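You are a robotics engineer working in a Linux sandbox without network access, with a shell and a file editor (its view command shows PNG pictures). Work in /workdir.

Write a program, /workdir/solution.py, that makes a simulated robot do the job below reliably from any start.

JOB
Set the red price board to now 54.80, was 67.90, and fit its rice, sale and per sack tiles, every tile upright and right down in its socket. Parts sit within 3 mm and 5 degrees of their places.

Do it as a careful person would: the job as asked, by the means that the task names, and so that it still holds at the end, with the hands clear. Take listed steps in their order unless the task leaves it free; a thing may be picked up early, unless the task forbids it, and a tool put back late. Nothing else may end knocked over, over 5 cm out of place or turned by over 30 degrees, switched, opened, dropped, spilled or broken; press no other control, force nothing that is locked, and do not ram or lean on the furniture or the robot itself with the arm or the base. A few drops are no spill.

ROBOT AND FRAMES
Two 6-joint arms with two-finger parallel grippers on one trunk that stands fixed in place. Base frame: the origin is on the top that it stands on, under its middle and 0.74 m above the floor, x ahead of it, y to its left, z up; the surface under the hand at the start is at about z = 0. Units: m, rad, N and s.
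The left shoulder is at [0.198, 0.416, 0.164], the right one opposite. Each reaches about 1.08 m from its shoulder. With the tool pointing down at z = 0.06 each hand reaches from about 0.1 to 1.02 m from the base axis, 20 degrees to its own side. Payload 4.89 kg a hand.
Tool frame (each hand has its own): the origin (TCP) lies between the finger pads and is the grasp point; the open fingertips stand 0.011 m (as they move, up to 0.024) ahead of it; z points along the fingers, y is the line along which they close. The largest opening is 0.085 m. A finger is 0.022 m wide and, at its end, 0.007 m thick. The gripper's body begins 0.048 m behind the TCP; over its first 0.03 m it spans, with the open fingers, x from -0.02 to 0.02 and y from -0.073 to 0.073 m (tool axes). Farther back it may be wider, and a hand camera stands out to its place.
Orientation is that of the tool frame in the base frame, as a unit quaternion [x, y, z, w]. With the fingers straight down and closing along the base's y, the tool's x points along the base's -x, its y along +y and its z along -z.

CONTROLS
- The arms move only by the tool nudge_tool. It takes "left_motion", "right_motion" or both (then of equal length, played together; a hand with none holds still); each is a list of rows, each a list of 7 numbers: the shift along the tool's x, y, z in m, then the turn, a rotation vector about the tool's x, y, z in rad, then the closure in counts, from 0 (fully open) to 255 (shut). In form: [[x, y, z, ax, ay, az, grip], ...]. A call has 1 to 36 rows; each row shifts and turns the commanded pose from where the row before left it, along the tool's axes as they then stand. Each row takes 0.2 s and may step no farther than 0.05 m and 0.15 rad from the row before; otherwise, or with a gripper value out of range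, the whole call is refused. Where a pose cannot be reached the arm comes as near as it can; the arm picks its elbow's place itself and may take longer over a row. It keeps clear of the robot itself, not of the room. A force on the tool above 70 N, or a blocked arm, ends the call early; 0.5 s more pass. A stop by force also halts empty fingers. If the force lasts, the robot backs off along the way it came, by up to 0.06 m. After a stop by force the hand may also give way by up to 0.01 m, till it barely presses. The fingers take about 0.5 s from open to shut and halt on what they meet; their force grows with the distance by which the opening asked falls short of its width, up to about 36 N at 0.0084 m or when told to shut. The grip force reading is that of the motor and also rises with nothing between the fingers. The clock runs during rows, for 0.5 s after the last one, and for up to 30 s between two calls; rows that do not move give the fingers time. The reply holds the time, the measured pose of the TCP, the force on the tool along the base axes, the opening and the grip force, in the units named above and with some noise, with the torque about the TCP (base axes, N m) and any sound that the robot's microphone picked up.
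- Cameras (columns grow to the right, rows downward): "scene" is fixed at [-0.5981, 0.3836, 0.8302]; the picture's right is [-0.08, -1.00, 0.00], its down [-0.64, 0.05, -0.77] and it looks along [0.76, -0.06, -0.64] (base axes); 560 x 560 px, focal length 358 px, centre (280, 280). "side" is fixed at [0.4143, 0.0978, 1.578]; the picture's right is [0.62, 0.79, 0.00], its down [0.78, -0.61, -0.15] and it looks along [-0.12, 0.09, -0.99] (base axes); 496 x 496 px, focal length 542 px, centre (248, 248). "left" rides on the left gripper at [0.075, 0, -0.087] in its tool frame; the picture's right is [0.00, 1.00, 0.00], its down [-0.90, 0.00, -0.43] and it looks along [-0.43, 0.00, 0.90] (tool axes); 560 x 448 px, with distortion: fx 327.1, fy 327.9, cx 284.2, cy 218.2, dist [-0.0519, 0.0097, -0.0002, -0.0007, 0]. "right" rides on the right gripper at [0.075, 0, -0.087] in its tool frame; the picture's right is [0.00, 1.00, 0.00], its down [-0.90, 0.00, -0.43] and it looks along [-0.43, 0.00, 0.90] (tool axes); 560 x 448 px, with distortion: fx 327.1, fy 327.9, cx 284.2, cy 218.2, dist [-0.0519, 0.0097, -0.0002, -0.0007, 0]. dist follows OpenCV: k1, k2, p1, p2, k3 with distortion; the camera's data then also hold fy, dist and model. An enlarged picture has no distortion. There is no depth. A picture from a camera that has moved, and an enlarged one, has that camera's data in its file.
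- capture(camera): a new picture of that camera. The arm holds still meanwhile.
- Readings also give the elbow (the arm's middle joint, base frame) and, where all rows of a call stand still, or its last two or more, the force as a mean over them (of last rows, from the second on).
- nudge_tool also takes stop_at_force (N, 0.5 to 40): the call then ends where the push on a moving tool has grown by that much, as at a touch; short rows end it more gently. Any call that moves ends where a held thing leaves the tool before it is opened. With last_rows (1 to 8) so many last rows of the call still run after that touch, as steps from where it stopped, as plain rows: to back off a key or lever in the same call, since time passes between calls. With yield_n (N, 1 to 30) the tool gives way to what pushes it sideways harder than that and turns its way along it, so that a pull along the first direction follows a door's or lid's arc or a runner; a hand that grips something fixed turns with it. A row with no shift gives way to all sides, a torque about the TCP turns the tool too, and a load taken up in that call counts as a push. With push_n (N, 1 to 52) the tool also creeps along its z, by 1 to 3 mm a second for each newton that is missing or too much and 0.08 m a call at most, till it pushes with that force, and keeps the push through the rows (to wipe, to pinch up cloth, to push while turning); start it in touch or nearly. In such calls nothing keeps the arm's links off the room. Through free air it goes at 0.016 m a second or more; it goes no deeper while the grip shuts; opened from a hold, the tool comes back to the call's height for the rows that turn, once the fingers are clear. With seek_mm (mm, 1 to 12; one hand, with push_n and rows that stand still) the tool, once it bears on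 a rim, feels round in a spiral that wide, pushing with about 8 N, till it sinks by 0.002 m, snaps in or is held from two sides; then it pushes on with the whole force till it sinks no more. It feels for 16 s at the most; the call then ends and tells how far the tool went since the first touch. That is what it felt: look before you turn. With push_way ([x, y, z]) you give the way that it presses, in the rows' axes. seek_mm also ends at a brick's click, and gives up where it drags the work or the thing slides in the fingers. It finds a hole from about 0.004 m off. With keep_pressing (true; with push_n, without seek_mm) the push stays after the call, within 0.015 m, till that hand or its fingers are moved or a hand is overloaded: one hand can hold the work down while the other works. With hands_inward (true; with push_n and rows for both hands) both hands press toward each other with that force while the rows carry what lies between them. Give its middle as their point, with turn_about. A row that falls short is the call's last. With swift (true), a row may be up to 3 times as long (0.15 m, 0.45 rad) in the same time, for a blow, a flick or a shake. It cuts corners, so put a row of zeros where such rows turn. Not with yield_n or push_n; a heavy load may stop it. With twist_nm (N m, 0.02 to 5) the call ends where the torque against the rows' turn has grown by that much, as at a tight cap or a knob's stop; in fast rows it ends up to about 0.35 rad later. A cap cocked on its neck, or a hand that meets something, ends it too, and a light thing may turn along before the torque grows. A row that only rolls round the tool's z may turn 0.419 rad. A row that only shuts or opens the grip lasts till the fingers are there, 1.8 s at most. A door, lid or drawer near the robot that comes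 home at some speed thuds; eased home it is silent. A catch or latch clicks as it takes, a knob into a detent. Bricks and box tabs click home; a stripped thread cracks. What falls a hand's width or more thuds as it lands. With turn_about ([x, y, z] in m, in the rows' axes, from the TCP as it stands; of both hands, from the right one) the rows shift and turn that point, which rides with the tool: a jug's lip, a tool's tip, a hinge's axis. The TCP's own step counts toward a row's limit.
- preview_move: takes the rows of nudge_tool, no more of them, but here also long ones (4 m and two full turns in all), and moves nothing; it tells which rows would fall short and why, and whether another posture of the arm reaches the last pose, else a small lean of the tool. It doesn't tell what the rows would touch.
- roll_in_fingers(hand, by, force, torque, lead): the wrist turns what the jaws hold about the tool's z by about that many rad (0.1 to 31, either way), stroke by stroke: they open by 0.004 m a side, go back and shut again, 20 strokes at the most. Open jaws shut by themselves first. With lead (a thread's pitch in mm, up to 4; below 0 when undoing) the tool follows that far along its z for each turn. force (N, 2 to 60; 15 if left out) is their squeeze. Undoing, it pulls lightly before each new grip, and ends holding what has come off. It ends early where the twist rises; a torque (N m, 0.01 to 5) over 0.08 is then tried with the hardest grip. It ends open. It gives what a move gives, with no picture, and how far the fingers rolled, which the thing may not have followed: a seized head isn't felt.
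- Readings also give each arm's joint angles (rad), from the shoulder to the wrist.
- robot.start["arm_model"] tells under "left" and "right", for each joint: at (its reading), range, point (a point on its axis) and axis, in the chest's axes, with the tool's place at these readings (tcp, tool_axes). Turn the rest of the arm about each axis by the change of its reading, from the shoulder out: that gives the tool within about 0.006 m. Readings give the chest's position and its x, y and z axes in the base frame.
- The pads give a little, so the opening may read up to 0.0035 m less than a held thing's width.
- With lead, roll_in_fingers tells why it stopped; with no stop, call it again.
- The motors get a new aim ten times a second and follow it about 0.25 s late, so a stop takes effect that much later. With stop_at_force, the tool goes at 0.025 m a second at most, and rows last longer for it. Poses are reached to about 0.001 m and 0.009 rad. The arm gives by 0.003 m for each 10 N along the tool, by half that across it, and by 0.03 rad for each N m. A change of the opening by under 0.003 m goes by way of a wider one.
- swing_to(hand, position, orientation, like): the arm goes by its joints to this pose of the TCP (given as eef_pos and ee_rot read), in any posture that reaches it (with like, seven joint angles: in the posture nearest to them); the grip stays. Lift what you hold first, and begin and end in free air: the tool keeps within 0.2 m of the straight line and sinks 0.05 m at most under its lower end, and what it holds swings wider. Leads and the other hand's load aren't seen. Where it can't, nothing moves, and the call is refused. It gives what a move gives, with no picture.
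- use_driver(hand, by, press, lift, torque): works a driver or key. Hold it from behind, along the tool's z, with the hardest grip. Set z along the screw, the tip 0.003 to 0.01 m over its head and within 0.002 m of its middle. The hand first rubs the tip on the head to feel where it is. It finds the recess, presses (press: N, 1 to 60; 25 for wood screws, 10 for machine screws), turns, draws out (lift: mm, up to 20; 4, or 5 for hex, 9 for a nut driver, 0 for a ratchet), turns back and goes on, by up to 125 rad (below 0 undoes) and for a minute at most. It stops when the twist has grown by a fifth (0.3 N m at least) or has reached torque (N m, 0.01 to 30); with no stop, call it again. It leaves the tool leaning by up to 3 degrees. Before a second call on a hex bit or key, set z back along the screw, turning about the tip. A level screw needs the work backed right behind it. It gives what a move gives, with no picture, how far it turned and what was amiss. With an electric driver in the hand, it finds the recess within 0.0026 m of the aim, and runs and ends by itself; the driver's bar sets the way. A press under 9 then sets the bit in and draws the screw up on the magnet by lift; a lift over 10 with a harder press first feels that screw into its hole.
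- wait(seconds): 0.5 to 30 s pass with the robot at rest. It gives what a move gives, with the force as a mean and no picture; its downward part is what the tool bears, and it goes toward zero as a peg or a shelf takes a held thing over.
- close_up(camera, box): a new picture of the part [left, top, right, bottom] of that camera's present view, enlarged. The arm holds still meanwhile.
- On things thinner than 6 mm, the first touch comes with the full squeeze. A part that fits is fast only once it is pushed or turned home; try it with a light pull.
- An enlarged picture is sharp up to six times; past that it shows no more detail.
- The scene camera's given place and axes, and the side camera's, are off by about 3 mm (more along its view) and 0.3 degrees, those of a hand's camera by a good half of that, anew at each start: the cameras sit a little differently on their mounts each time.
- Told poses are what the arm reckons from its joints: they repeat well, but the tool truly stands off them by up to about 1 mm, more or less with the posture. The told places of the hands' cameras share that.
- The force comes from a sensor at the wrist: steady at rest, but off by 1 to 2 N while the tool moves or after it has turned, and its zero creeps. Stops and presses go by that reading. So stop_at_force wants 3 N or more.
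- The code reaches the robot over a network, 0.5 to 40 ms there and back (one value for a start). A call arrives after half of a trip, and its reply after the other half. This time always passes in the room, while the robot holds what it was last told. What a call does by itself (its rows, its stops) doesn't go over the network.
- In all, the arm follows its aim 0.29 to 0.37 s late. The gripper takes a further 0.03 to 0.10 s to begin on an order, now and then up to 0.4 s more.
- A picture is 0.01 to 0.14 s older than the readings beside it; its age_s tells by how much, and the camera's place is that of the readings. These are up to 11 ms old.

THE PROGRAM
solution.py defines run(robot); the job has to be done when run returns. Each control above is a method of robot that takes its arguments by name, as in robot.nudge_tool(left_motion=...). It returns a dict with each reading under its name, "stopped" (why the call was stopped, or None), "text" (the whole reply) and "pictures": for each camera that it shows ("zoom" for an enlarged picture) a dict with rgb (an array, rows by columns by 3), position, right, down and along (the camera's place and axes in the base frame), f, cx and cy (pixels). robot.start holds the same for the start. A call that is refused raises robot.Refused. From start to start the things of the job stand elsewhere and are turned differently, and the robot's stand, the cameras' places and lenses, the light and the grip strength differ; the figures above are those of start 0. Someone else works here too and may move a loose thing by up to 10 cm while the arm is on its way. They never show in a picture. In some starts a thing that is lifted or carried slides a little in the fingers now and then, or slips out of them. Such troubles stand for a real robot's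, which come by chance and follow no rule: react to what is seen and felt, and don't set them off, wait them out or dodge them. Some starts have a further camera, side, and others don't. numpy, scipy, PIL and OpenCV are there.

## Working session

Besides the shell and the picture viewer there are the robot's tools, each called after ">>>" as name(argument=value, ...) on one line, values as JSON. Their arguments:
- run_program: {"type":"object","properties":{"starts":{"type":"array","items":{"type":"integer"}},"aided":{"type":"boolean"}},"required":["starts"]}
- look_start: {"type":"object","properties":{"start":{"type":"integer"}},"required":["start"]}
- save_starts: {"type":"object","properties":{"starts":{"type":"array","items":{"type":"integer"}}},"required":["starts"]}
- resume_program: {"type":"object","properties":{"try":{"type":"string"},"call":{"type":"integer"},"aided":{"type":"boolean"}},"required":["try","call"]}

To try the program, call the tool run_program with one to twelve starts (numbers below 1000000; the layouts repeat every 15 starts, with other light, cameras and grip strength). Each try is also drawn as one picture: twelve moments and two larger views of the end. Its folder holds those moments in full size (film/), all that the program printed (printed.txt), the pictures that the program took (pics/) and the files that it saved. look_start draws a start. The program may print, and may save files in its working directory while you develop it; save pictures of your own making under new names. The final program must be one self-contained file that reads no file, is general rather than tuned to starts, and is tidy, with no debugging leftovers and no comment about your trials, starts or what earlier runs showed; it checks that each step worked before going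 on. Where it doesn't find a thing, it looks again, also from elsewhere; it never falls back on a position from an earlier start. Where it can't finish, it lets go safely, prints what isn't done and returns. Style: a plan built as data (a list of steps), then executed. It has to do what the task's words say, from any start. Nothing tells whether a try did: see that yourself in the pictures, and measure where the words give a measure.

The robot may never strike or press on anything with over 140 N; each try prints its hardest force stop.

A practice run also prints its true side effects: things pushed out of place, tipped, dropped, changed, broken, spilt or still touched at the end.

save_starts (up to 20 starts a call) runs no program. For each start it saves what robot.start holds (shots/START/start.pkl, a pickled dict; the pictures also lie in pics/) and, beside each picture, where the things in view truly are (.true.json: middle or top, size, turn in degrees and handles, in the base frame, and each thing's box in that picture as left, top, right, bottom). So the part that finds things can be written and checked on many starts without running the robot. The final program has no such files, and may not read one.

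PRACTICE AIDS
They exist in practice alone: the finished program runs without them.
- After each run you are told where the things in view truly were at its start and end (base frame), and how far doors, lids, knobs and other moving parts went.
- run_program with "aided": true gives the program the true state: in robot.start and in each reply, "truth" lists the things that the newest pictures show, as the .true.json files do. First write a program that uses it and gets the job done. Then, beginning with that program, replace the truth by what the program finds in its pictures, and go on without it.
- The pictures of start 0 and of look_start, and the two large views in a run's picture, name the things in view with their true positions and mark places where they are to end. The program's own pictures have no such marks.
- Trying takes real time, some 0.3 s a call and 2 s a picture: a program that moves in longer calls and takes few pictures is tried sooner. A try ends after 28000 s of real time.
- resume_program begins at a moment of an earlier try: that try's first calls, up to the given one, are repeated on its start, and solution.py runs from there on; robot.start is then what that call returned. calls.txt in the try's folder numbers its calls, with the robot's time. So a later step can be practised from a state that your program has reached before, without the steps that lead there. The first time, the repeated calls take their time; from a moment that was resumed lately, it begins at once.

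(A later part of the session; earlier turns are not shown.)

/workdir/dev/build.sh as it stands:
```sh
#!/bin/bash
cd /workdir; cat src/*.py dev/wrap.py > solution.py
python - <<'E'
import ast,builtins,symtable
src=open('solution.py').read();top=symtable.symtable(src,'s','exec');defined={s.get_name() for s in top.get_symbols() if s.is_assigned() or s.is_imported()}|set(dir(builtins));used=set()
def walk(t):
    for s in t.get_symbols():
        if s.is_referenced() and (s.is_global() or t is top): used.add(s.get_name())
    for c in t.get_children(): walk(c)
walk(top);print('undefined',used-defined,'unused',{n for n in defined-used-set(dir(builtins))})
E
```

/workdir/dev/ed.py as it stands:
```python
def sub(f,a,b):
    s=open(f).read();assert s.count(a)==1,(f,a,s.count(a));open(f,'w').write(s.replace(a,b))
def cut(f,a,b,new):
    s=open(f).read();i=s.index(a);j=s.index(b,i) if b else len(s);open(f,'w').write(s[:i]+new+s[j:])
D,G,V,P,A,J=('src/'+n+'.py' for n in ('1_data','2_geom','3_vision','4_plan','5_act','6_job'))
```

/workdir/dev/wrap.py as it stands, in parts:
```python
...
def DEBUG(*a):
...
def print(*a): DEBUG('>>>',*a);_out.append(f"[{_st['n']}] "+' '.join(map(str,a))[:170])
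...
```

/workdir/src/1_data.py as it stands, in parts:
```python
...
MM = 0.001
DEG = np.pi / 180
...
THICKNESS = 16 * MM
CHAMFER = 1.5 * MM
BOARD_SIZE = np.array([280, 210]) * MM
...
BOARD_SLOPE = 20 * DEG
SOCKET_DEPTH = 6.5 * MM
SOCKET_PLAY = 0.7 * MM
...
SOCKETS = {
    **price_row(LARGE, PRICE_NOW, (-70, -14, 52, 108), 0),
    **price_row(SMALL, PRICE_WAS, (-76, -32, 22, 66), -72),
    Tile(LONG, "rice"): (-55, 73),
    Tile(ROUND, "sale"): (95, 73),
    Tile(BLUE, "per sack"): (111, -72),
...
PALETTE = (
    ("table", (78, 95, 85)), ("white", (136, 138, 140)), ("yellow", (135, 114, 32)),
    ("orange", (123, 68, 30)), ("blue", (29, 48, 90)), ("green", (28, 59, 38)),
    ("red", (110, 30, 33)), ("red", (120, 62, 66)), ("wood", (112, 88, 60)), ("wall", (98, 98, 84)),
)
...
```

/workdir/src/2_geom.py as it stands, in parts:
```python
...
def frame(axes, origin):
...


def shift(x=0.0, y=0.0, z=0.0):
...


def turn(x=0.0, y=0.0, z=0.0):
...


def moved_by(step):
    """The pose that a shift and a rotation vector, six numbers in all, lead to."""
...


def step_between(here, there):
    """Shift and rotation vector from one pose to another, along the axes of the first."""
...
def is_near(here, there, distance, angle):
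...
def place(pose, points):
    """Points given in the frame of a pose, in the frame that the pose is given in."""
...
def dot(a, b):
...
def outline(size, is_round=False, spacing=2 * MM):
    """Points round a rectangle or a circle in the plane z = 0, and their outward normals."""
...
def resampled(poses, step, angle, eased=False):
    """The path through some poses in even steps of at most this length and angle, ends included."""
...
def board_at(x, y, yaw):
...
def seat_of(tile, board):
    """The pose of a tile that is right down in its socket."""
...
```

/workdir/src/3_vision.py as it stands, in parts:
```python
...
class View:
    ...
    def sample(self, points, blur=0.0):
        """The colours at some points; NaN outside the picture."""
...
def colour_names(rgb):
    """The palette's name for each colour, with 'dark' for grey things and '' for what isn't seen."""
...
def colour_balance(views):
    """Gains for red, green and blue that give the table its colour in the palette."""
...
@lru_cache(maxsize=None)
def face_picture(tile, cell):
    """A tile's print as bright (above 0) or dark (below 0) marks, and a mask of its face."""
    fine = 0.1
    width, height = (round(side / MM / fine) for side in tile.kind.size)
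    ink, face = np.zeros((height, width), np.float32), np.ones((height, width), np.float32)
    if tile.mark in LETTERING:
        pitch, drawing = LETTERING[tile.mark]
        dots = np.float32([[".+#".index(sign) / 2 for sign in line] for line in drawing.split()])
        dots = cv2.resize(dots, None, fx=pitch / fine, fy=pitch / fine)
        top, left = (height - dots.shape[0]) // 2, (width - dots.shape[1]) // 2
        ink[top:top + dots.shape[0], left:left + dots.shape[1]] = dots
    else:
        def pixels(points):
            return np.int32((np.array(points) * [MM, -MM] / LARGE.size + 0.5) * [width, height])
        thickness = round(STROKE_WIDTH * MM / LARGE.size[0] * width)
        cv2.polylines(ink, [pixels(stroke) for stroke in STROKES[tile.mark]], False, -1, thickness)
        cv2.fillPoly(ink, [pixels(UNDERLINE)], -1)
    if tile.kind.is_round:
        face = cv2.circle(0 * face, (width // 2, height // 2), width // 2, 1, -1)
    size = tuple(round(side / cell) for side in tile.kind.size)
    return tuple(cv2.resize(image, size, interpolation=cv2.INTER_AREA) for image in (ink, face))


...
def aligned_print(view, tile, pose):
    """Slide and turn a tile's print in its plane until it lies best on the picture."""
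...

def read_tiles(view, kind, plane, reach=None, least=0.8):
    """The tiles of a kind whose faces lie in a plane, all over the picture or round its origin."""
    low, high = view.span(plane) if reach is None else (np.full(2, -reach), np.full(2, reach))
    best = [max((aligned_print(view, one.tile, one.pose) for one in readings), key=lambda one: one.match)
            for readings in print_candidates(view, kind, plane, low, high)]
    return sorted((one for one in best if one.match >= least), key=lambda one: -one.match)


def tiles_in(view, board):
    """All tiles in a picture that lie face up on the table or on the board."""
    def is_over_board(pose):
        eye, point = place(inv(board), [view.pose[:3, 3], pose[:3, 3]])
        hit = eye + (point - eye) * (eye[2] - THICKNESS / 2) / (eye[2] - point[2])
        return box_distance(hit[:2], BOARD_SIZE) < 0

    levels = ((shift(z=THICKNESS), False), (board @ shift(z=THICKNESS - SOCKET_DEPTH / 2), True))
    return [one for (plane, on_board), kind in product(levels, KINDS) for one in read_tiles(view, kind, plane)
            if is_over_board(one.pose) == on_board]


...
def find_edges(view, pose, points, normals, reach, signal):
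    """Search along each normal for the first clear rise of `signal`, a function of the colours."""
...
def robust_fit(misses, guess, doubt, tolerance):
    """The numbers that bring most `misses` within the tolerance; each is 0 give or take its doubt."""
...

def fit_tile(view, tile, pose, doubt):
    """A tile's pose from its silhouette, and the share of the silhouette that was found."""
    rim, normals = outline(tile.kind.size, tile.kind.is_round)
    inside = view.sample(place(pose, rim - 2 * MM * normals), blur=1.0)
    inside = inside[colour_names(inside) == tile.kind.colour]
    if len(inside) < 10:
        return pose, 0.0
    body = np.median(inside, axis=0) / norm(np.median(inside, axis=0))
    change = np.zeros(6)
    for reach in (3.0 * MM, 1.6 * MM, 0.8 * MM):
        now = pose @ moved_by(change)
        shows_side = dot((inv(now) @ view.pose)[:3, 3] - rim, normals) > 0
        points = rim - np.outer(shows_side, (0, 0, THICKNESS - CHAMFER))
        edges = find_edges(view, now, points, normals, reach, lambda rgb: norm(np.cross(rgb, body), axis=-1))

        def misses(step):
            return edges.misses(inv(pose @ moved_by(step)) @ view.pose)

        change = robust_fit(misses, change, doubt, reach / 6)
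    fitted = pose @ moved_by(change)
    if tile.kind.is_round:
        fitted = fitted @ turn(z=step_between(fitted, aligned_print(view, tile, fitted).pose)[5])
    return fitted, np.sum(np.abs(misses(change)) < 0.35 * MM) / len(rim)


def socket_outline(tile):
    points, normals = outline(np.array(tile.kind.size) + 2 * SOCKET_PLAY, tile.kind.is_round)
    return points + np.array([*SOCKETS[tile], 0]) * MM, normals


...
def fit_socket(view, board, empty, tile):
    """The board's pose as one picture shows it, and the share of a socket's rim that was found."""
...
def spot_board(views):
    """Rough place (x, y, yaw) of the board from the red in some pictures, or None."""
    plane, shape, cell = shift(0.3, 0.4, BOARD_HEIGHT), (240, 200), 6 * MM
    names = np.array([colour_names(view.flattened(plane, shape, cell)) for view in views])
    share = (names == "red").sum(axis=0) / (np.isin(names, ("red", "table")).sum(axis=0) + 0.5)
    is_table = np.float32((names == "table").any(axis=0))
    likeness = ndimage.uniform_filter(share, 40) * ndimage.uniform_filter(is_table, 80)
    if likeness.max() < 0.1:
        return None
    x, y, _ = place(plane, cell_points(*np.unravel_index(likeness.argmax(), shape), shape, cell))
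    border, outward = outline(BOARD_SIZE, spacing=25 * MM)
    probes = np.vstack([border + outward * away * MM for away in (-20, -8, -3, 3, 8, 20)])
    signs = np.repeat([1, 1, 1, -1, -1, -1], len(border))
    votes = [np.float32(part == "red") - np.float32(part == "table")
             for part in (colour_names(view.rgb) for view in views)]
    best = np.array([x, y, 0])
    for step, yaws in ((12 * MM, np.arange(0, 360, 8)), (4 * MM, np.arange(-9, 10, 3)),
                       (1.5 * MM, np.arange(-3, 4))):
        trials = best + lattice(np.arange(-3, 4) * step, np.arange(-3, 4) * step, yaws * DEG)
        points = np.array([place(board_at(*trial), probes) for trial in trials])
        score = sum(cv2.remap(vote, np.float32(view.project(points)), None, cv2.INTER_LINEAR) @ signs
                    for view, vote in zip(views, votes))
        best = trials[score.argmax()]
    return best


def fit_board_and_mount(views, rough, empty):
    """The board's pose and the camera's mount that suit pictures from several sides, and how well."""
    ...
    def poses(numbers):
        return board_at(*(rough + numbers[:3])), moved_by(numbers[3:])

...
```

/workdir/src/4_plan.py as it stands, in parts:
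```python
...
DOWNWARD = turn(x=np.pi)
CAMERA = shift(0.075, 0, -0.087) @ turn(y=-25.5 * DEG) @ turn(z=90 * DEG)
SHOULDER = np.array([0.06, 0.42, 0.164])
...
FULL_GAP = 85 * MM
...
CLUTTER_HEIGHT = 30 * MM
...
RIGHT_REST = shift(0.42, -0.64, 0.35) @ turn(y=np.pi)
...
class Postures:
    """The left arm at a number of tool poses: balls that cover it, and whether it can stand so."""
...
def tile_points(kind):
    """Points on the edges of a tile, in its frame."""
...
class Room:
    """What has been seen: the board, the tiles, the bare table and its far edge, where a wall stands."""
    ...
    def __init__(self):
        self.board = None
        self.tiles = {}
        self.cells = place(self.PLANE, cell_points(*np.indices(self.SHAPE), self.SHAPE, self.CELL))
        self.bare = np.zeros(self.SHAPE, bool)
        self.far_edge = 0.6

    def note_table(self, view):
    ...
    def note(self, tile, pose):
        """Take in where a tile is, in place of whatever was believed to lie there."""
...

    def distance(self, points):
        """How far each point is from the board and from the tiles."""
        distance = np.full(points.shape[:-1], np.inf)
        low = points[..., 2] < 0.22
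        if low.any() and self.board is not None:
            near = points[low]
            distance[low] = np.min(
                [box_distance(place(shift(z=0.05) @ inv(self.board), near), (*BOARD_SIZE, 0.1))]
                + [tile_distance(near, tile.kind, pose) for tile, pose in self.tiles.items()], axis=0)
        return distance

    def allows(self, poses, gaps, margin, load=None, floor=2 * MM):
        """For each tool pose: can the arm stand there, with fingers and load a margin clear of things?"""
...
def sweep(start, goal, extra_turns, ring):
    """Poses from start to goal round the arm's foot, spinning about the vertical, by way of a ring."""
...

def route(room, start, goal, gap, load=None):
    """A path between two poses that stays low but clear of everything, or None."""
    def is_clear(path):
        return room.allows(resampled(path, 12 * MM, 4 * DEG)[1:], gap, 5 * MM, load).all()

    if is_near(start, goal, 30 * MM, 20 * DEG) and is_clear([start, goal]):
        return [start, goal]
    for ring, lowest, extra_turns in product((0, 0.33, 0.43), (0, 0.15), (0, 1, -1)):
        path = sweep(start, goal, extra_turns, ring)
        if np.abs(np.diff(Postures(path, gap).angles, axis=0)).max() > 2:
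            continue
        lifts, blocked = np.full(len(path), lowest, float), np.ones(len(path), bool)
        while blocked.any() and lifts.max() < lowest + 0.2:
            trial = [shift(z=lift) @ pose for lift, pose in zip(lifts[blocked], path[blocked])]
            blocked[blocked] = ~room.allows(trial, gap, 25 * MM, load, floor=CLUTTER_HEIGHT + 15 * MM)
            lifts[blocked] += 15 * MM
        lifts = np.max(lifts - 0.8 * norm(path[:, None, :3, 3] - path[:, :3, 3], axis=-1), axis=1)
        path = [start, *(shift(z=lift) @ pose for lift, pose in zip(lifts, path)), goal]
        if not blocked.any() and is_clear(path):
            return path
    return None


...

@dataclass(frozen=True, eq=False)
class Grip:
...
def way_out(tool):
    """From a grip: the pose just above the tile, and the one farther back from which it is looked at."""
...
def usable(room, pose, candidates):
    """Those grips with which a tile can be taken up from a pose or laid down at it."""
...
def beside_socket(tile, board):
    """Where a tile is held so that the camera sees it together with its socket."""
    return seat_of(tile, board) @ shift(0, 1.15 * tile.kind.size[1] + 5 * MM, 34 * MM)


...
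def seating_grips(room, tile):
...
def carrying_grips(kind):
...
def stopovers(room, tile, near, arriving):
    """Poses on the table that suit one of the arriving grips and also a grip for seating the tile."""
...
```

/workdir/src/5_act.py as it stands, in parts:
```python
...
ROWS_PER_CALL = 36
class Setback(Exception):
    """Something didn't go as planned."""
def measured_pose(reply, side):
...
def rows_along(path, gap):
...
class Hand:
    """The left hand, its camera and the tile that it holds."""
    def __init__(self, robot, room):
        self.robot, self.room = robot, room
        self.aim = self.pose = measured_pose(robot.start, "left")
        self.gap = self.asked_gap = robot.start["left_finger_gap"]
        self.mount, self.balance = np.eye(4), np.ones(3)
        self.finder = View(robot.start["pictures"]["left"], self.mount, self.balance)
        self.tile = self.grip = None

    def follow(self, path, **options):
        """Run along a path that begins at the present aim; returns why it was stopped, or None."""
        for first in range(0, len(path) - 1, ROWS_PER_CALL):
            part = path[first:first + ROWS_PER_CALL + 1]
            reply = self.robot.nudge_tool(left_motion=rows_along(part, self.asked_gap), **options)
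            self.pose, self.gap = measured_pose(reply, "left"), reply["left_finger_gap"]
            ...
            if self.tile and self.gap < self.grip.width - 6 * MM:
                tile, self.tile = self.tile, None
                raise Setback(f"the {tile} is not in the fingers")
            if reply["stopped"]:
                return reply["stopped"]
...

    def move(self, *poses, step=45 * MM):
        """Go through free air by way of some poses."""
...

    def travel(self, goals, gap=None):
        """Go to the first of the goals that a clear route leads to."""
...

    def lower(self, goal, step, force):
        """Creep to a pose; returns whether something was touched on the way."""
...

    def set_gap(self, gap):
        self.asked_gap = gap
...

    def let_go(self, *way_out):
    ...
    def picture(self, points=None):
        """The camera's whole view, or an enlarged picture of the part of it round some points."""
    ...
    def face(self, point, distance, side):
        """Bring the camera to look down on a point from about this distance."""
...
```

View /workdir/view/a.png

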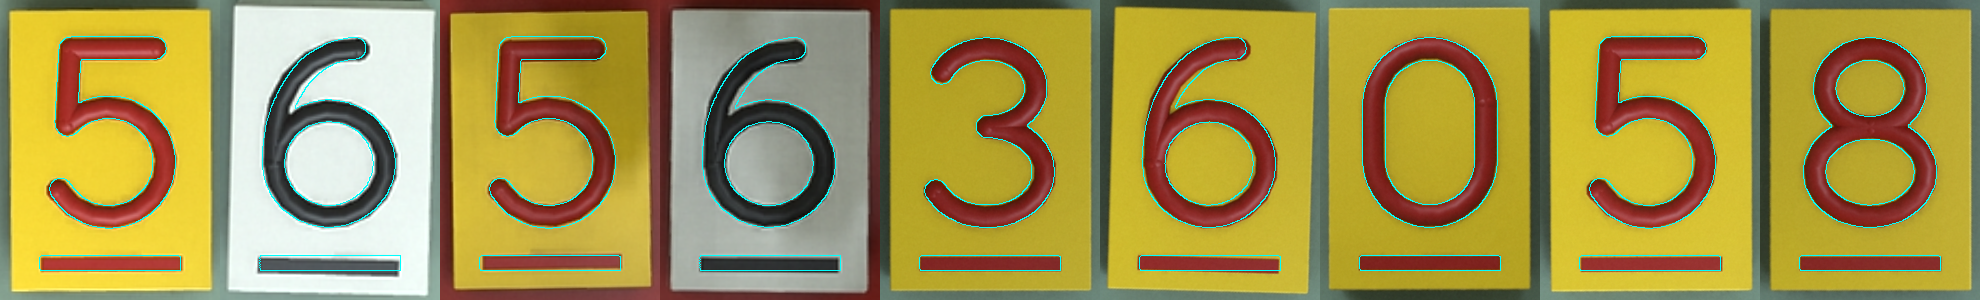

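```bash
cd /workdir && python - <<'EOF'
exec(open('dev/ed.py').read())
sub(D,'SOCKET_DEPTH = 6.5 * MM','SOCKET_DEPTH = 6 * MM')
cut(V,'def fit_tile','def socket_outline','''def tile_edges(view, kind, pose, depth, reach):
    """The silhouette of a tile whose sides show down to this depth."""
    rim, normals = outline(kind.size, kind.is_round)
    inside = view.sample(place(pose, rim - 2 * MM * normals), blur=1.0)
    inside = inside[colour_names(inside) == kind.colour]
    body = np.median([*inside, dict(PALETTE)[kind.colour]], axis=0)
    shows_side = dot((inv(pose) @ view.pose)[:3, 3] - rim, normals) > 0

    def signal(rgb):
        return norm(np.cross(rgb, body / norm(body)), axis=-1) * (len(inside) >= 10)

    return find_edges(view, pose, rim - np.outer(shows_side, (0, 0, depth)), normals, reach, signal)


def fit_tile(views, tile, pose, doubt, depth=THICKNESS - CHAMFER):
    """A tile's pose from its silhouettes, and the share of them that was found."""
    change = np.zeros(6)
    for reach in (3.0 * MM, 1.6 * MM, 0.9 * MM):
        found = [tile_edges(view, tile.kind, pose @ moved_by(change), depth, reach) for view in views]

        def misses(step):
            into_tile = inv(pose @ moved_by(step))
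            return np.concatenate([edges.misses(into_tile @ view.pose) for view, edges in zip(views, found)])

        change = robust_fit(misses, change, doubt, reach / 6)
    fitted = pose @ moved_by(change)
    if tile.kind.is_round:
        best = max((aligned_print(view, tile, fitted) for view in views), key=lambda one: one.match)
        fitted = fitted @ turn(z=step_between(fitted, best.pose)[5])
    expected = len(views) * len(outline(tile.kind.size, tile.kind.is_round)[0])
    return fitted, np.sum(np.abs(misses(change)) < 0.4 * MM) / expected


''')
sub(V,'''for one in read_tiles(view, kind, plane)
''','''for one in read_tiles(view, kind, plane)
''')
sub(V,'reach=None, least=0.8','reach=None, least=0.75')
cut(P,'def route(','@dataclass(frozen=True, eq=False)','''def direct_routes(room, start, goal, gap, load):
    """Paths between two poses that stay low but clear of everything."""
    def is_clear(path):
        return room.allows(resampled(path, 12 * MM, 4 * DEG)[1:], gap, 5 * MM, load).all()

    if is_near(start, goal, 30 * MM, 20 * DEG) and is_clear([start, goal]):
        yield [start, goal]
    for ring, lowest, extra_turns in product((0, 0.33, 0.43), (0, 0.15), (0, 1, -1)):
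        path = sweep(start, goal, extra_turns, ring)
        if np.abs(np.diff(Postures(path, gap).angles, axis=0)).max() > 2:
            continue
        lifts, blocked = np.full(len(path), lowest, float), np.ones(len(path), bool)
        while blocked.any() and lifts.max() < lowest + 0.2:
            trial = [shift(z=lift) @ pose for lift, pose in zip(lifts[blocked], path[blocked])]
            blocked[blocked] = ~room.allows(trial, gap, 25 * MM, load, floor=CLUTTER_HEIGHT + 15 * MM)
            lifts[blocked] += 15 * MM
        lifts = np.max(lifts - 0.8 * norm(path[:, None, :3, 3] - path[:, :3, 3], axis=-1), axis=1)
        path = [start, *(shift(z=lift) @ pose for lift, pose in zip(lifts, path)), goal]
        if not blocked.any() and is_clear(path):
            yield path


def routes(room, start, goal, gap, load=None):
    """The direct routes, then those that stop over in the open with the tool upright."""
    yield from direct_routes(room, start, goal, gap, load)
    for end, yaw in product((start, goal), (180, 270, 90)):
        x, y, _ = end[:3, 3] - SHOULDER
        upright = shift(*SHOULDER) @ turn(z=np.clip(np.arctan2(y, x), -0.8, 1.5)) @ shift(0.38) @ turn(z=yaw * DEG) @ DOWNWARD
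        legs = [next(direct_routes(room, *leg, gap, load), None) for leg in ((start, upright), (upright, goal))]
        if all(legs):
            yield legs[0] + legs[1]


def viewpoints(room, point, distance, side, slant):
    """Tool poses from which the camera looks at a point, first those from this side and at this slant."""
    bearing = 18 * DEG
    eye = turn(y=bearing) @ shift(*-CAMERA[:3, 3])
    choices = np.array(list(product((0, 15, -15), range(-150, 181, 30)))) * DEG
    choices = choices[np.argsort(np.abs(choices) @ [2.9, 1], kind="stable")]
    poses = np.array([shift(*point) @ turn(z=side + yaw) @ turn(y=slant + tilt) @ shift(z=distance)
                      @ DOWNWARD @ eye for tilt, yaw in choices])
    return poses[room.allows(poses, FULL_GAP, 25 * MM)]


''')
sub(P,'1.15 * tile.kind.size[1] + 5 * MM','tile.kind.size[1] + 22 * MM')
cut(A,'    def travel','    def lower','''    def can_follow(self, *poses):
        path = resampled([self.aim, *poses], 45 * MM, 0.13)
        path = path[np.linspace(0, len(path) - 1, min(len(path), ROWS_PER_CALL + 1)).astype(int)]
        return "fall short" not in self.robot.preview_move(left_motion=rows_along(path, self.asked_gap))["text"]

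    def travel(self, goals, gap=None):
        """Go to the first of the goals that a clear route leads to."""
        self.asked_gap = gap or self.asked_gap
        load = place(inv(self.hold), tile_points(self.tile.kind)) if self.tile else None
        for goal in goals:
            for path in islice(routes(self.room, self.aim, goal, gap or self.gap, load), 6):
                if self.can_follow(*path[1:]):
                    return self.move(*path[1:])
                DEBUG("preview refused")
        raise Setback("there is no clear route")

''')
cut(A,'    def face',None,'''    def face(self, point, distance, side, slant=0.0):
        """Bring the camera to look at a point from about this distance, side and slant."""
        self.travel((pose for scale in (1, 1.3, 1.7) for pose in
                     viewpoints(self.room, point, scale * distance, side, slant)[:3]), FULL_GAP)
''')
sub(A,'''    def set_gap''','''    def seek(self, way):
        """Push the held tile this way (base axes), feeling round until it sinks in."""
        self.follow([self.aim] * 6, push_n=10, seek_mm=4, push_way=(way @ self.aim[:3, :3]).tolist())

    def back_off(self):
        """Rise out from among the things, if the hand is down there."""
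        if not self.room.allows(self.aim, self.gap, 12 * MM, floor=CLUTTER_HEIGHT + 10 * MM)[0]:
            self.follow(resampled([self.aim, *way_out(self.aim)], 15 * MM, 0.1))

    def set_gap''')
sub(A,'self.tile = self.grip = None','self.tile = self.grip = self.hold = None')
sub(A,'''                tile, self.tile = self.tile, None
                raise Setback(f"the {tile} is not in the fingers")''','''                tile, self.tile = self.tile, None
                self.room.lose(tile, self.pose)
                raise Setback(f"the {tile} slipped out of the fingers")''')
sub(P,'''        self.tiles = {}
''','''        self.tiles, self.lost_at = {}, {}
''')
sub(P,'''    def distance(self''','''    def lose(self, tile, pose):
        self.tiles.pop(tile, None)
        self.lost_at[tile] = pose[:3, 3] * [1, 1, 0]

    def distance(self''')
EOF
cat > src/6_job.py <<'EOF'


# ---------------------------------------------------------------------------------------------------
# The steps of the job
# ---------------------------------------------------------------------------------------------------

SURVEY_POINTS = ((0.13, 0.76, 0), (0.45, 0.78, 0), (0.42, 0.44, 0), (0.45, 0.12, 0), (0.14, 0.16, 0))
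SURVEY_SIDES = np.array([180, 240, 120]) * DEG
BOARD_VIEWS = np.array([(270, 28), (180, 0), (110, 28)]) * DEG

# How far a tile may be off the pose that its print suggests: lying flat, and lying anyhow.
DOUBT_FLAT = np.array([3 * MM, 3 * MM, 0.02 * MM, 0.02 * DEG, 0.02 * DEG, 3 * DEG])
DOUBT_FREE = np.array([3 * MM, 3 * MM, 3 * MM, 3 * DEG, 3 * DEG, 3 * DEG])


def surroundings(pose, radius):
    return place(pose, outline((2 * radius, 2 * radius), is_round=True, spacing=radius / 3)[0])


class Job:
    def __init__(self, robot):
        self.robot, self.room = robot, Room()
        self.hand = Hand(robot, self.room)
        self.sides = cycle(SURVEY_SIDES)
        self.seated = set()
        self.failed_grips = set()
        self.board_is_known = False

    def rest_right_arm(self):
        here = measured_pose(self.robot.wait(seconds=0.5), "right")
        path = resampled([here, RIGHT_REST], 45 * MM, 0.13, eased=True)[:ROWS_PER_CALL + 1]
        reply = self.robot.nudge_tool(right_motion=rows_along(path, FULL_GAP))
        if not is_near(measured_pose(reply, "right"), RIGHT_REST, 20 * MM, 10 * DEG):
            raise Setback("the right arm didn't get to its resting place")

    def survey(self):
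        hand, room, side, views = self.hand, self.room, next(self.sides), []
        for point in SURVEY_POINTS:
            hand.face(point, 0.38, side)
            views.append(hand.picture())
        gains = colour_balance(views)
        hand.balance = hand.balance * gains
        for view in views:
            view.rgb *= gains
            room.note_table(view)
        rough = spot_board(views)
        if rough is None:
            raise Setback("the board is not in sight")
        self.note_board(rough)
        views += self.measure_board()
        for view in views:
            view.pose = view.told @ hand.mount
        self.note_tiles(views, wanted=SOCKETS)
        DEBUG("survey", room.far_edge, len(room.tiles))

    def empty_sockets(self):
        return [tile for tile in SOCKETS if tile not in self.seated]

    def note_board(self, board):
        self.room.board = board
        for tile in self.seated:
            self.room.note(tile, seat_of(tile, board))

    def note_tiles(self, views, wanted):
        """Take in the tiles that are clearly read, and also faint readings of the wanted ones."""
        sightings = [one for view in views for one in tiles_in(view, self.room.board)]
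        for one in sorted(sightings, key=lambda one: one.match):
            if one.tile not in self.seated and (one.match > 0.9 or one.tile in wanted):
                self.room.note(one.tile, one.pose)
        self.note_board(self.room.board)

    def measure_board(self):
        """Look at the board from several sides, which also tells how the camera sits on the hand."""
        views = []
        for side, slant in BOARD_VIEWS:
            self.hand.face(self.room.board[:3, 3], 0.33, side, slant)
            views.append(self.hand.picture(place(self.room.board, outline(BOARD_SIZE + 30 * MM)[0])))
        board, mount, quality = fit_board_and_mount(views, self.room.board, self.empty_sockets())
        DEBUG("board", board, step_between(np.eye(4), mount) / MM, quality)
        self.board_is_known = quality > 0.4
        if not self.board_is_known:
            raise Setback("the board isn't where it was thought to be")
        self.hand.mount = mount
        self.note_board(board)
        return views

    def find(self, tile):
        """A tile's pose. If that isn't known, look where the tile was lost and then everywhere."""
        room = self.room
        if tile not in room.tiles:
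            self.failed_grips.clear()
            side = next(self.sides)
            for point in (room.lost_at.get(tile, room.board[:3, 3]), *SURVEY_POINTS):
                self.hand.face(point, 0.36, side)
                self.note_tiles([self.hand.picture()], wanted=[tile])
                if tile in room.tiles:
                    DEBUG("found", tile, room.tiles[tile])
                    break
            else:
                raise Setback(f"the {tile} is not in sight")
        return room.tiles[tile]

    def examine(self, tile):
        """Measure a tile closely from where the hand is."""
        room, expected = self.room, self.room.tiles[tile]
        room.lose(tile, expected)
        view = self.hand.picture(surroundings(expected, max(tile.kind.size) / 2 + 50 * MM))
        self.note_tiles([view], wanted=[tile])
        if tile not in room.tiles:
            raise Setback(f"the {tile} is no longer where it was")
        pose = room.tiles[tile]
        fitted, share = fit_tile([view], tile, pose, DOUBT_FLAT if pose[2, 2] > 0.999 else DOUBT_FREE)
        DEBUG("examine", tile, expected, pose, fitted, share)
        if share > 0.4:
            room.note(tile, fitted)
        return room.tiles[tile]

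    def choose_grip(self, tile, pose):
        """A grip for a tile, and the pose to lay it down at if it can't be seated with that grip."""
        def untried(candidates):
            return usable(self.room, pose, [grip for grip in candidates if (tile, grip) not in self.failed_grips])

        for grip in untried(seating_grips(self.room, tile)):
            return grip, None
        for grip, stopover in stopovers(self.room, tile, pose[:3, 3], untried(carrying_grips(tile.kind))[:12]):
            return grip, stopover
        self.room.lose(tile, pose)
        raise Setback(f"there is no way to grip the {tile}")

    def pick(self, tile, grip):
        hand, expected = self.hand, self.room.tiles[tile]
        self.failed_grips.add((tile, grip))
        hand.travel([way_out(expected @ grip.hold)[1]], grip.opening)
        pose = self.examine(tile)
        tool = pose @ grip.hold
        above, back = way_out(tool)
        if not is_near(expected, pose, 12 * MM, 15 * DEG):
            self.failed_grips.clear()
            raise Setback(f"the {tile} lies otherwise than it did")
        if not (usable(self.room, pose, [grip]) and hand.can_follow(back, above, tool)):
            raise Setback(f"there is no room for this grip on the {tile}")
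        hand.move(above, step=25 * MM)
        if hand.lower(tool, 3 * MM, 6):
            raise Setback(f"the fingers met something beside the {tile}")
        hand.set_gap(grip.width - 12 * MM)
        self.room.lose(tile, pose)
        if not -4.5 * MM < hand.gap - grip.width < 2 * MM:
            DEBUG("gap", (hand.gap - grip.width) / MM)
            hand.set_gap(grip.opening)
            hand.move(above, back)
            raise Setback(f"the fingers didn't close on the {tile}")
        self.failed_grips.clear()
        hand.tile, hand.grip, hand.hold = tile, grip, grip.hold
        hand.move(above, back, step=20 * MM)

    def lay_down(self, pose):
        hand, tile = self.hand, self.hand.tile
        tool = pose @ hand.grip.hold
        above, back = way_out(tool)
        hand.travel([back])
        hand.move(above, step=25 * MM)
        hand.lower(shift(z=-4 * MM) @ tool, 2 * MM, 5)
        DEBUG("laid", pose, hand.pose @ inv(hand.grip.hold))
        self.room.note(tile, pose)
        hand.let_go(above, back)

    def free_hand(self):
        """Get the hand empty and into the open, whatever it was doing."""
        hand = self.hand
        hand.back_off()
        if hand.tile:
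            for _, pose in stopovers(self.room, hand.tile, hand.pose[:3, 3], [hand.grip]):
                return self.lay_down(pose)
            raise Setback(f"there is no place to lay the {hand.tile} down")

    def measure_in_hand(self, view):
        """Take the tile's pose in the fingers from a picture."""
        hand, tile = self.hand, self.hand.tile
        expected = hand.pose @ inv(hand.hold)
        readings = [one for one in read_tiles(view, tile.kind, expected, 30 * MM, 0.55)
                    if one.tile == tile and is_near(expected, one.pose, 25 * MM, 20 * DEG)]
        if not readings:
            raise Setback(f"the {tile} can't be made out in the fingers")
        doubt = np.r_[DOUBT_FREE[:3], (0.7 + 3 * np.abs(hand.hold[:3, 1])) * DEG]
        guess = frame(expected[:3, :3], readings[0].pose[:3, 3])
        pose, share = fit_tile([view], tile, guess, doubt)
        DEBUG("inhand", tile, expected, readings[0].pose, pose, share, readings[0].match)
        if share < 0.3:
            raise Setback(f"the {tile} can't be measured in the fingers")
        hand.hold = inv(pose) @ hand.pose

    def sight_socket(self):
        """Hold the tile beside its socket and measure both in one picture."""
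        hand, room, tile = self.hand, self.room, self.hand.tile
        beside = beside_socket(tile, room.board)
        hand.travel([beside @ hand.grip.hold])
        rim = outline(np.add(tile.kind.size, 30 * MM))[0]
        view = hand.picture(np.vstack([place(beside, rim), place(seat_of(tile, room.board), rim)]))
        board, share = fit_socket(view, room.board, self.empty_sockets(), tile)
        DEBUG("socket", seat_of(tile, room.board), seat_of(tile, board), share)
        if share < 0.25:
            self.board_is_known = False
            raise Setback(f"the socket of the {tile} can't be made out")
        self.note_board(board)
        self.measure_in_hand(view)

    def insert(self):
        hand, tile = self.hand, self.hand.tile
        for _ in range(3):
            self.sight_socket()
            seat = seat_of(tile, self.room.board)
            high, low, home, beyond = (seat @ shift(z=height * MM) @ hand.hold for height in (34, 18, 0, -5))
            if not hand.can_follow(high, home):
                raise Setback(f"the socket is out of reach as the {tile} is held")
            hand.move(high, low, step=20 * MM)
            hand.lower(beyond, 1.2 * MM, 9)
            DEBUG("lowered", seat, hand.pose @ inv(hand.hold))
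            if hand.height_over(seat) > 1.5 * MM:
                hand.seek(-seat[:3, 2])
                DEBUG("sought", seat, hand.pose @ inv(hand.hold))
            if hand.height_over(seat) < 3.5 * MM:
                self.room.note(tile, seat)
                return hand.let_go(high)
            hand.move(high, step=20 * MM)
        raise Setback(f"the {tile} doesn't go down into its socket")

    def check_release(self, tile):
        """See that a tile has stayed in its socket, the right way up."""
        seat = seat_of(tile, self.room.board)
        view = self.hand.picture(surroundings(seat, max(tile.kind.size) / 2 + 20 * MM))
        readings = [one for one in read_tiles(view, tile.kind, seat, 30 * MM, 0.6) if one.tile == tile]
        DEBUG("released", seat, *(x for one in readings for x in (one.pose, one.match)))
        if not (readings and is_near(seat, readings[0].pose, 3 * MM, 5 * DEG)):
            self.room.lose(tile, seat)
            raise Setback(f"the {tile} doesn't sit in its socket")
        self.seated.add(tile)

    def fit(self, tile):
        self.free_hand()
        if not self.board_is_known:
            self.survey()
        for _ in range(4):
            grip, stopover = self.choose_grip(tile, self.find(tile))
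            DEBUG("grip", tile, grip, stopover is not None)
            self.pick(tile, grip)
            if stopover is None:
                self.insert()
                return self.check_release(tile)
            self.lay_down(stopover)
        raise Setback(f"no grip on the {tile} suits its socket")

    def inspect(self):
        self.free_hand()
        views = self.measure_board()
        for view in views:
            seen, _ = fit_socket(view, self.room.board, self.empty_sockets(), next(iter(SOCKETS)))
            view.pose = self.room.board @ inv(seen) @ view.pose
        for tile in SOCKETS:
            seat = seat_of(tile, self.room.board)
            pose, share = fit_tile(views, tile, seat, DOUBT_FREE, THICKNESS - SOCKET_DEPTH)
            DEBUG("inspect", tile, seat, pose, share, *(aligned_print(view, tile, pose).match for view in views))


@dataclass(frozen=True)
class Step:
    aim: str
    action: Callable
    arguments: tuple = ()
    tries: int = 3


PLAN = [
    Step("rest the right arm", Job.rest_right_arm),
    Step("find the board and the tiles", Job.survey),
    *(Step(f"fit the {tile}", Job.fit, (tile,), tries=8) for tile in SOCKETS),
    Step("inspect the board", Job.inspect),
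]


def run(robot):
    job = Job(robot)
    for step in PLAN:
        for _ in range(step.tries):
            try:
                step.action(job, *step.arguments)
                break
            except (Setback, robot.Refused) as trouble:
                print(f"{trouble}")
        else:
            print(f"Not done: {step.aim}")
EOF
python - <<'EOF'
exec(open('dev/ed.py').read())
sub(A,'''    def seek''','''    def height_over(self, pose):
        """How far the held tile is above a pose."""
        return step_between(pose, self.pose @ inv(self.hold))[2]

    def seek''')
sub(V,'Rough place (x, y, yaw) of the board','The rough pose of the board')
sub(V,'''        best = trials[score.argmax()]
    return best''','''        best = trials[score.argmax()]
    return board_at(*best)''')
sub(V,'''        return board_at(*(rough + numbers[:3])), moved_by(numbers[3:])''','''        return board_at(*numbers[:3] + [*rough[:2, 3], np.arctan2(rough[1, 0], rough[0, 0])]), moved_by(numbers[3:])''')
EOF
dev/build.sh; cat > dev/log.sh <<'EOF'
#!/bin/bash
for d in "$@"; do echo "== $d"; grep -v -e "changed by as much" -e "it sank and bears" /workdir/runs/$d/log.txt | sed -e "s/ tile//; s/  */ /g; s/\[ /[/g; s/-0\. /0 /g; s/0\. /0 /g" | cut -c1-200; done
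EOF
chmod +x dev/log.sh
```

```text
undefined set() unused {'replace', '_tb'}
```

>>> run_program(starts=[8], aided=true)

```text
start 8: the program ran to its end; ended at 755 s after 502 calls; force stops 0; side effects: none; picture: runs/012_start8/film.png
truly, at the start (base frame, m): large five tile middle [0.376, 0.678, 0.009], turned -85.0 degrees; large four tile middle [0.372, 0.605, 0.009], turned 92.0 degrees; large eight tile middle [0.039, 0.633, 0.009], turned 28.0 degrees; large zero tile middle [0.389, 0.813, 0.009], turned 76.0 degrees; small six tile middle [0.315, 0.118, 0.009], turned -108.0 degrees; small seven tile middle [0.089, 0.314, 0.009], turned -129.0 degrees; small nine tile middle [0.085, 0.159, 0.009], turned 179.0 degrees; small zero tile middle [0.245, 0.12, 0.009], turned 110.0 degrees; rice name tile middle [0.461, 0.672, 0.008], turned -78.0 degrees; per sack tile middle [0.387, 0.065, 0.008], turned -30.0 degrees; round sale tile middle [0.454, 0.2, 0.008], turned 121.0 degrees; large three tile middle [0.21, 0.78, 0.009], turned -100.0 degrees; long tongue middle [0.37, -0.045, 0.006], turned -90.0 degrees; small two tile middle [0.275, 0.055, 0.009], turned -65.0 degrees; large six tile middle [0.21, 0.695, 0.009], turned -102.0 degrees; small one tile middle [0.275, 0.2, 0.009], turned -98.0 degrees
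truly, at the end (base frame, m): large five tile middle [0.288, 0.47, 0.061], turned -90.0 degrees; large four tile middle [0.289, 0.414, 0.061], turned -90.0 degrees; large eight tile middle [0.039, 0.633, 0.009], turned 28.0 degrees; large zero tile middle [0.288, 0.292, 0.061], turned -90.0 degrees; small six tile middle [0.221, 0.476, 0.036], turned -90.0 degrees; small seven tile middle [0.089, 0.314, 0.009], turned -129.0 degrees; small nine tile middle [0.221, 0.378, 0.036], turned -90.0 degrees; small zero tile middle [0.221, 0.334, 0.036], turned -90.0 degrees; rice name tile middle [0.358, 0.455, 0.085], turned -90.0 degrees; per sack tile middle [0.221, 0.289, 0.035], turned -90.0 degrees; round sale tile middle [0.358, 0.305, 0.085], turned -90.0 degrees; price board middle [0.292, 0.4, 0.047], turned -90.0 degrees; large six tile middle [0.21, 0.695, 0.009], turned -102.0 degrees; small one tile middle [0.275, 0.2, 0.009], turned -98.0 degrees; large three tile middle [0.21, 0.78, 0.009], turned -100.0 degrees
[55] the socket is out of reach as the large '4' tile is held
[97] the large '8' tile is not in sight
[115] the large '8' tile is not in sight
[133] the large '8' tile is not in sight
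[151] the large '8' tile is not in sight
[169] the large '8' tile is not in sight
[187] the large '8' tile is not in sight
[207] the large '8' tile is not in sight
[225] the large '8' tile is not in sight
[225] Not done: fit the large '8' tile
[236] the large '0' tile slipped out of the fingers
[275] there is no way to grip the small '7' tile
[305] the small '7' tile is not in sight
[308] there is no way to grip the small '7' tile
[328] there is no way to grip the small '7' tile
[346] the small '7' tile is not in sight
[349] there is no way to grip the small '7' tile
[367] there is no way to grip the small '7' tile
[385] the small '7' tile is not in sight
[385] Not done: fit the small '7' tile
[450] the socket is out of reach as the round 'sale' tile is held
```

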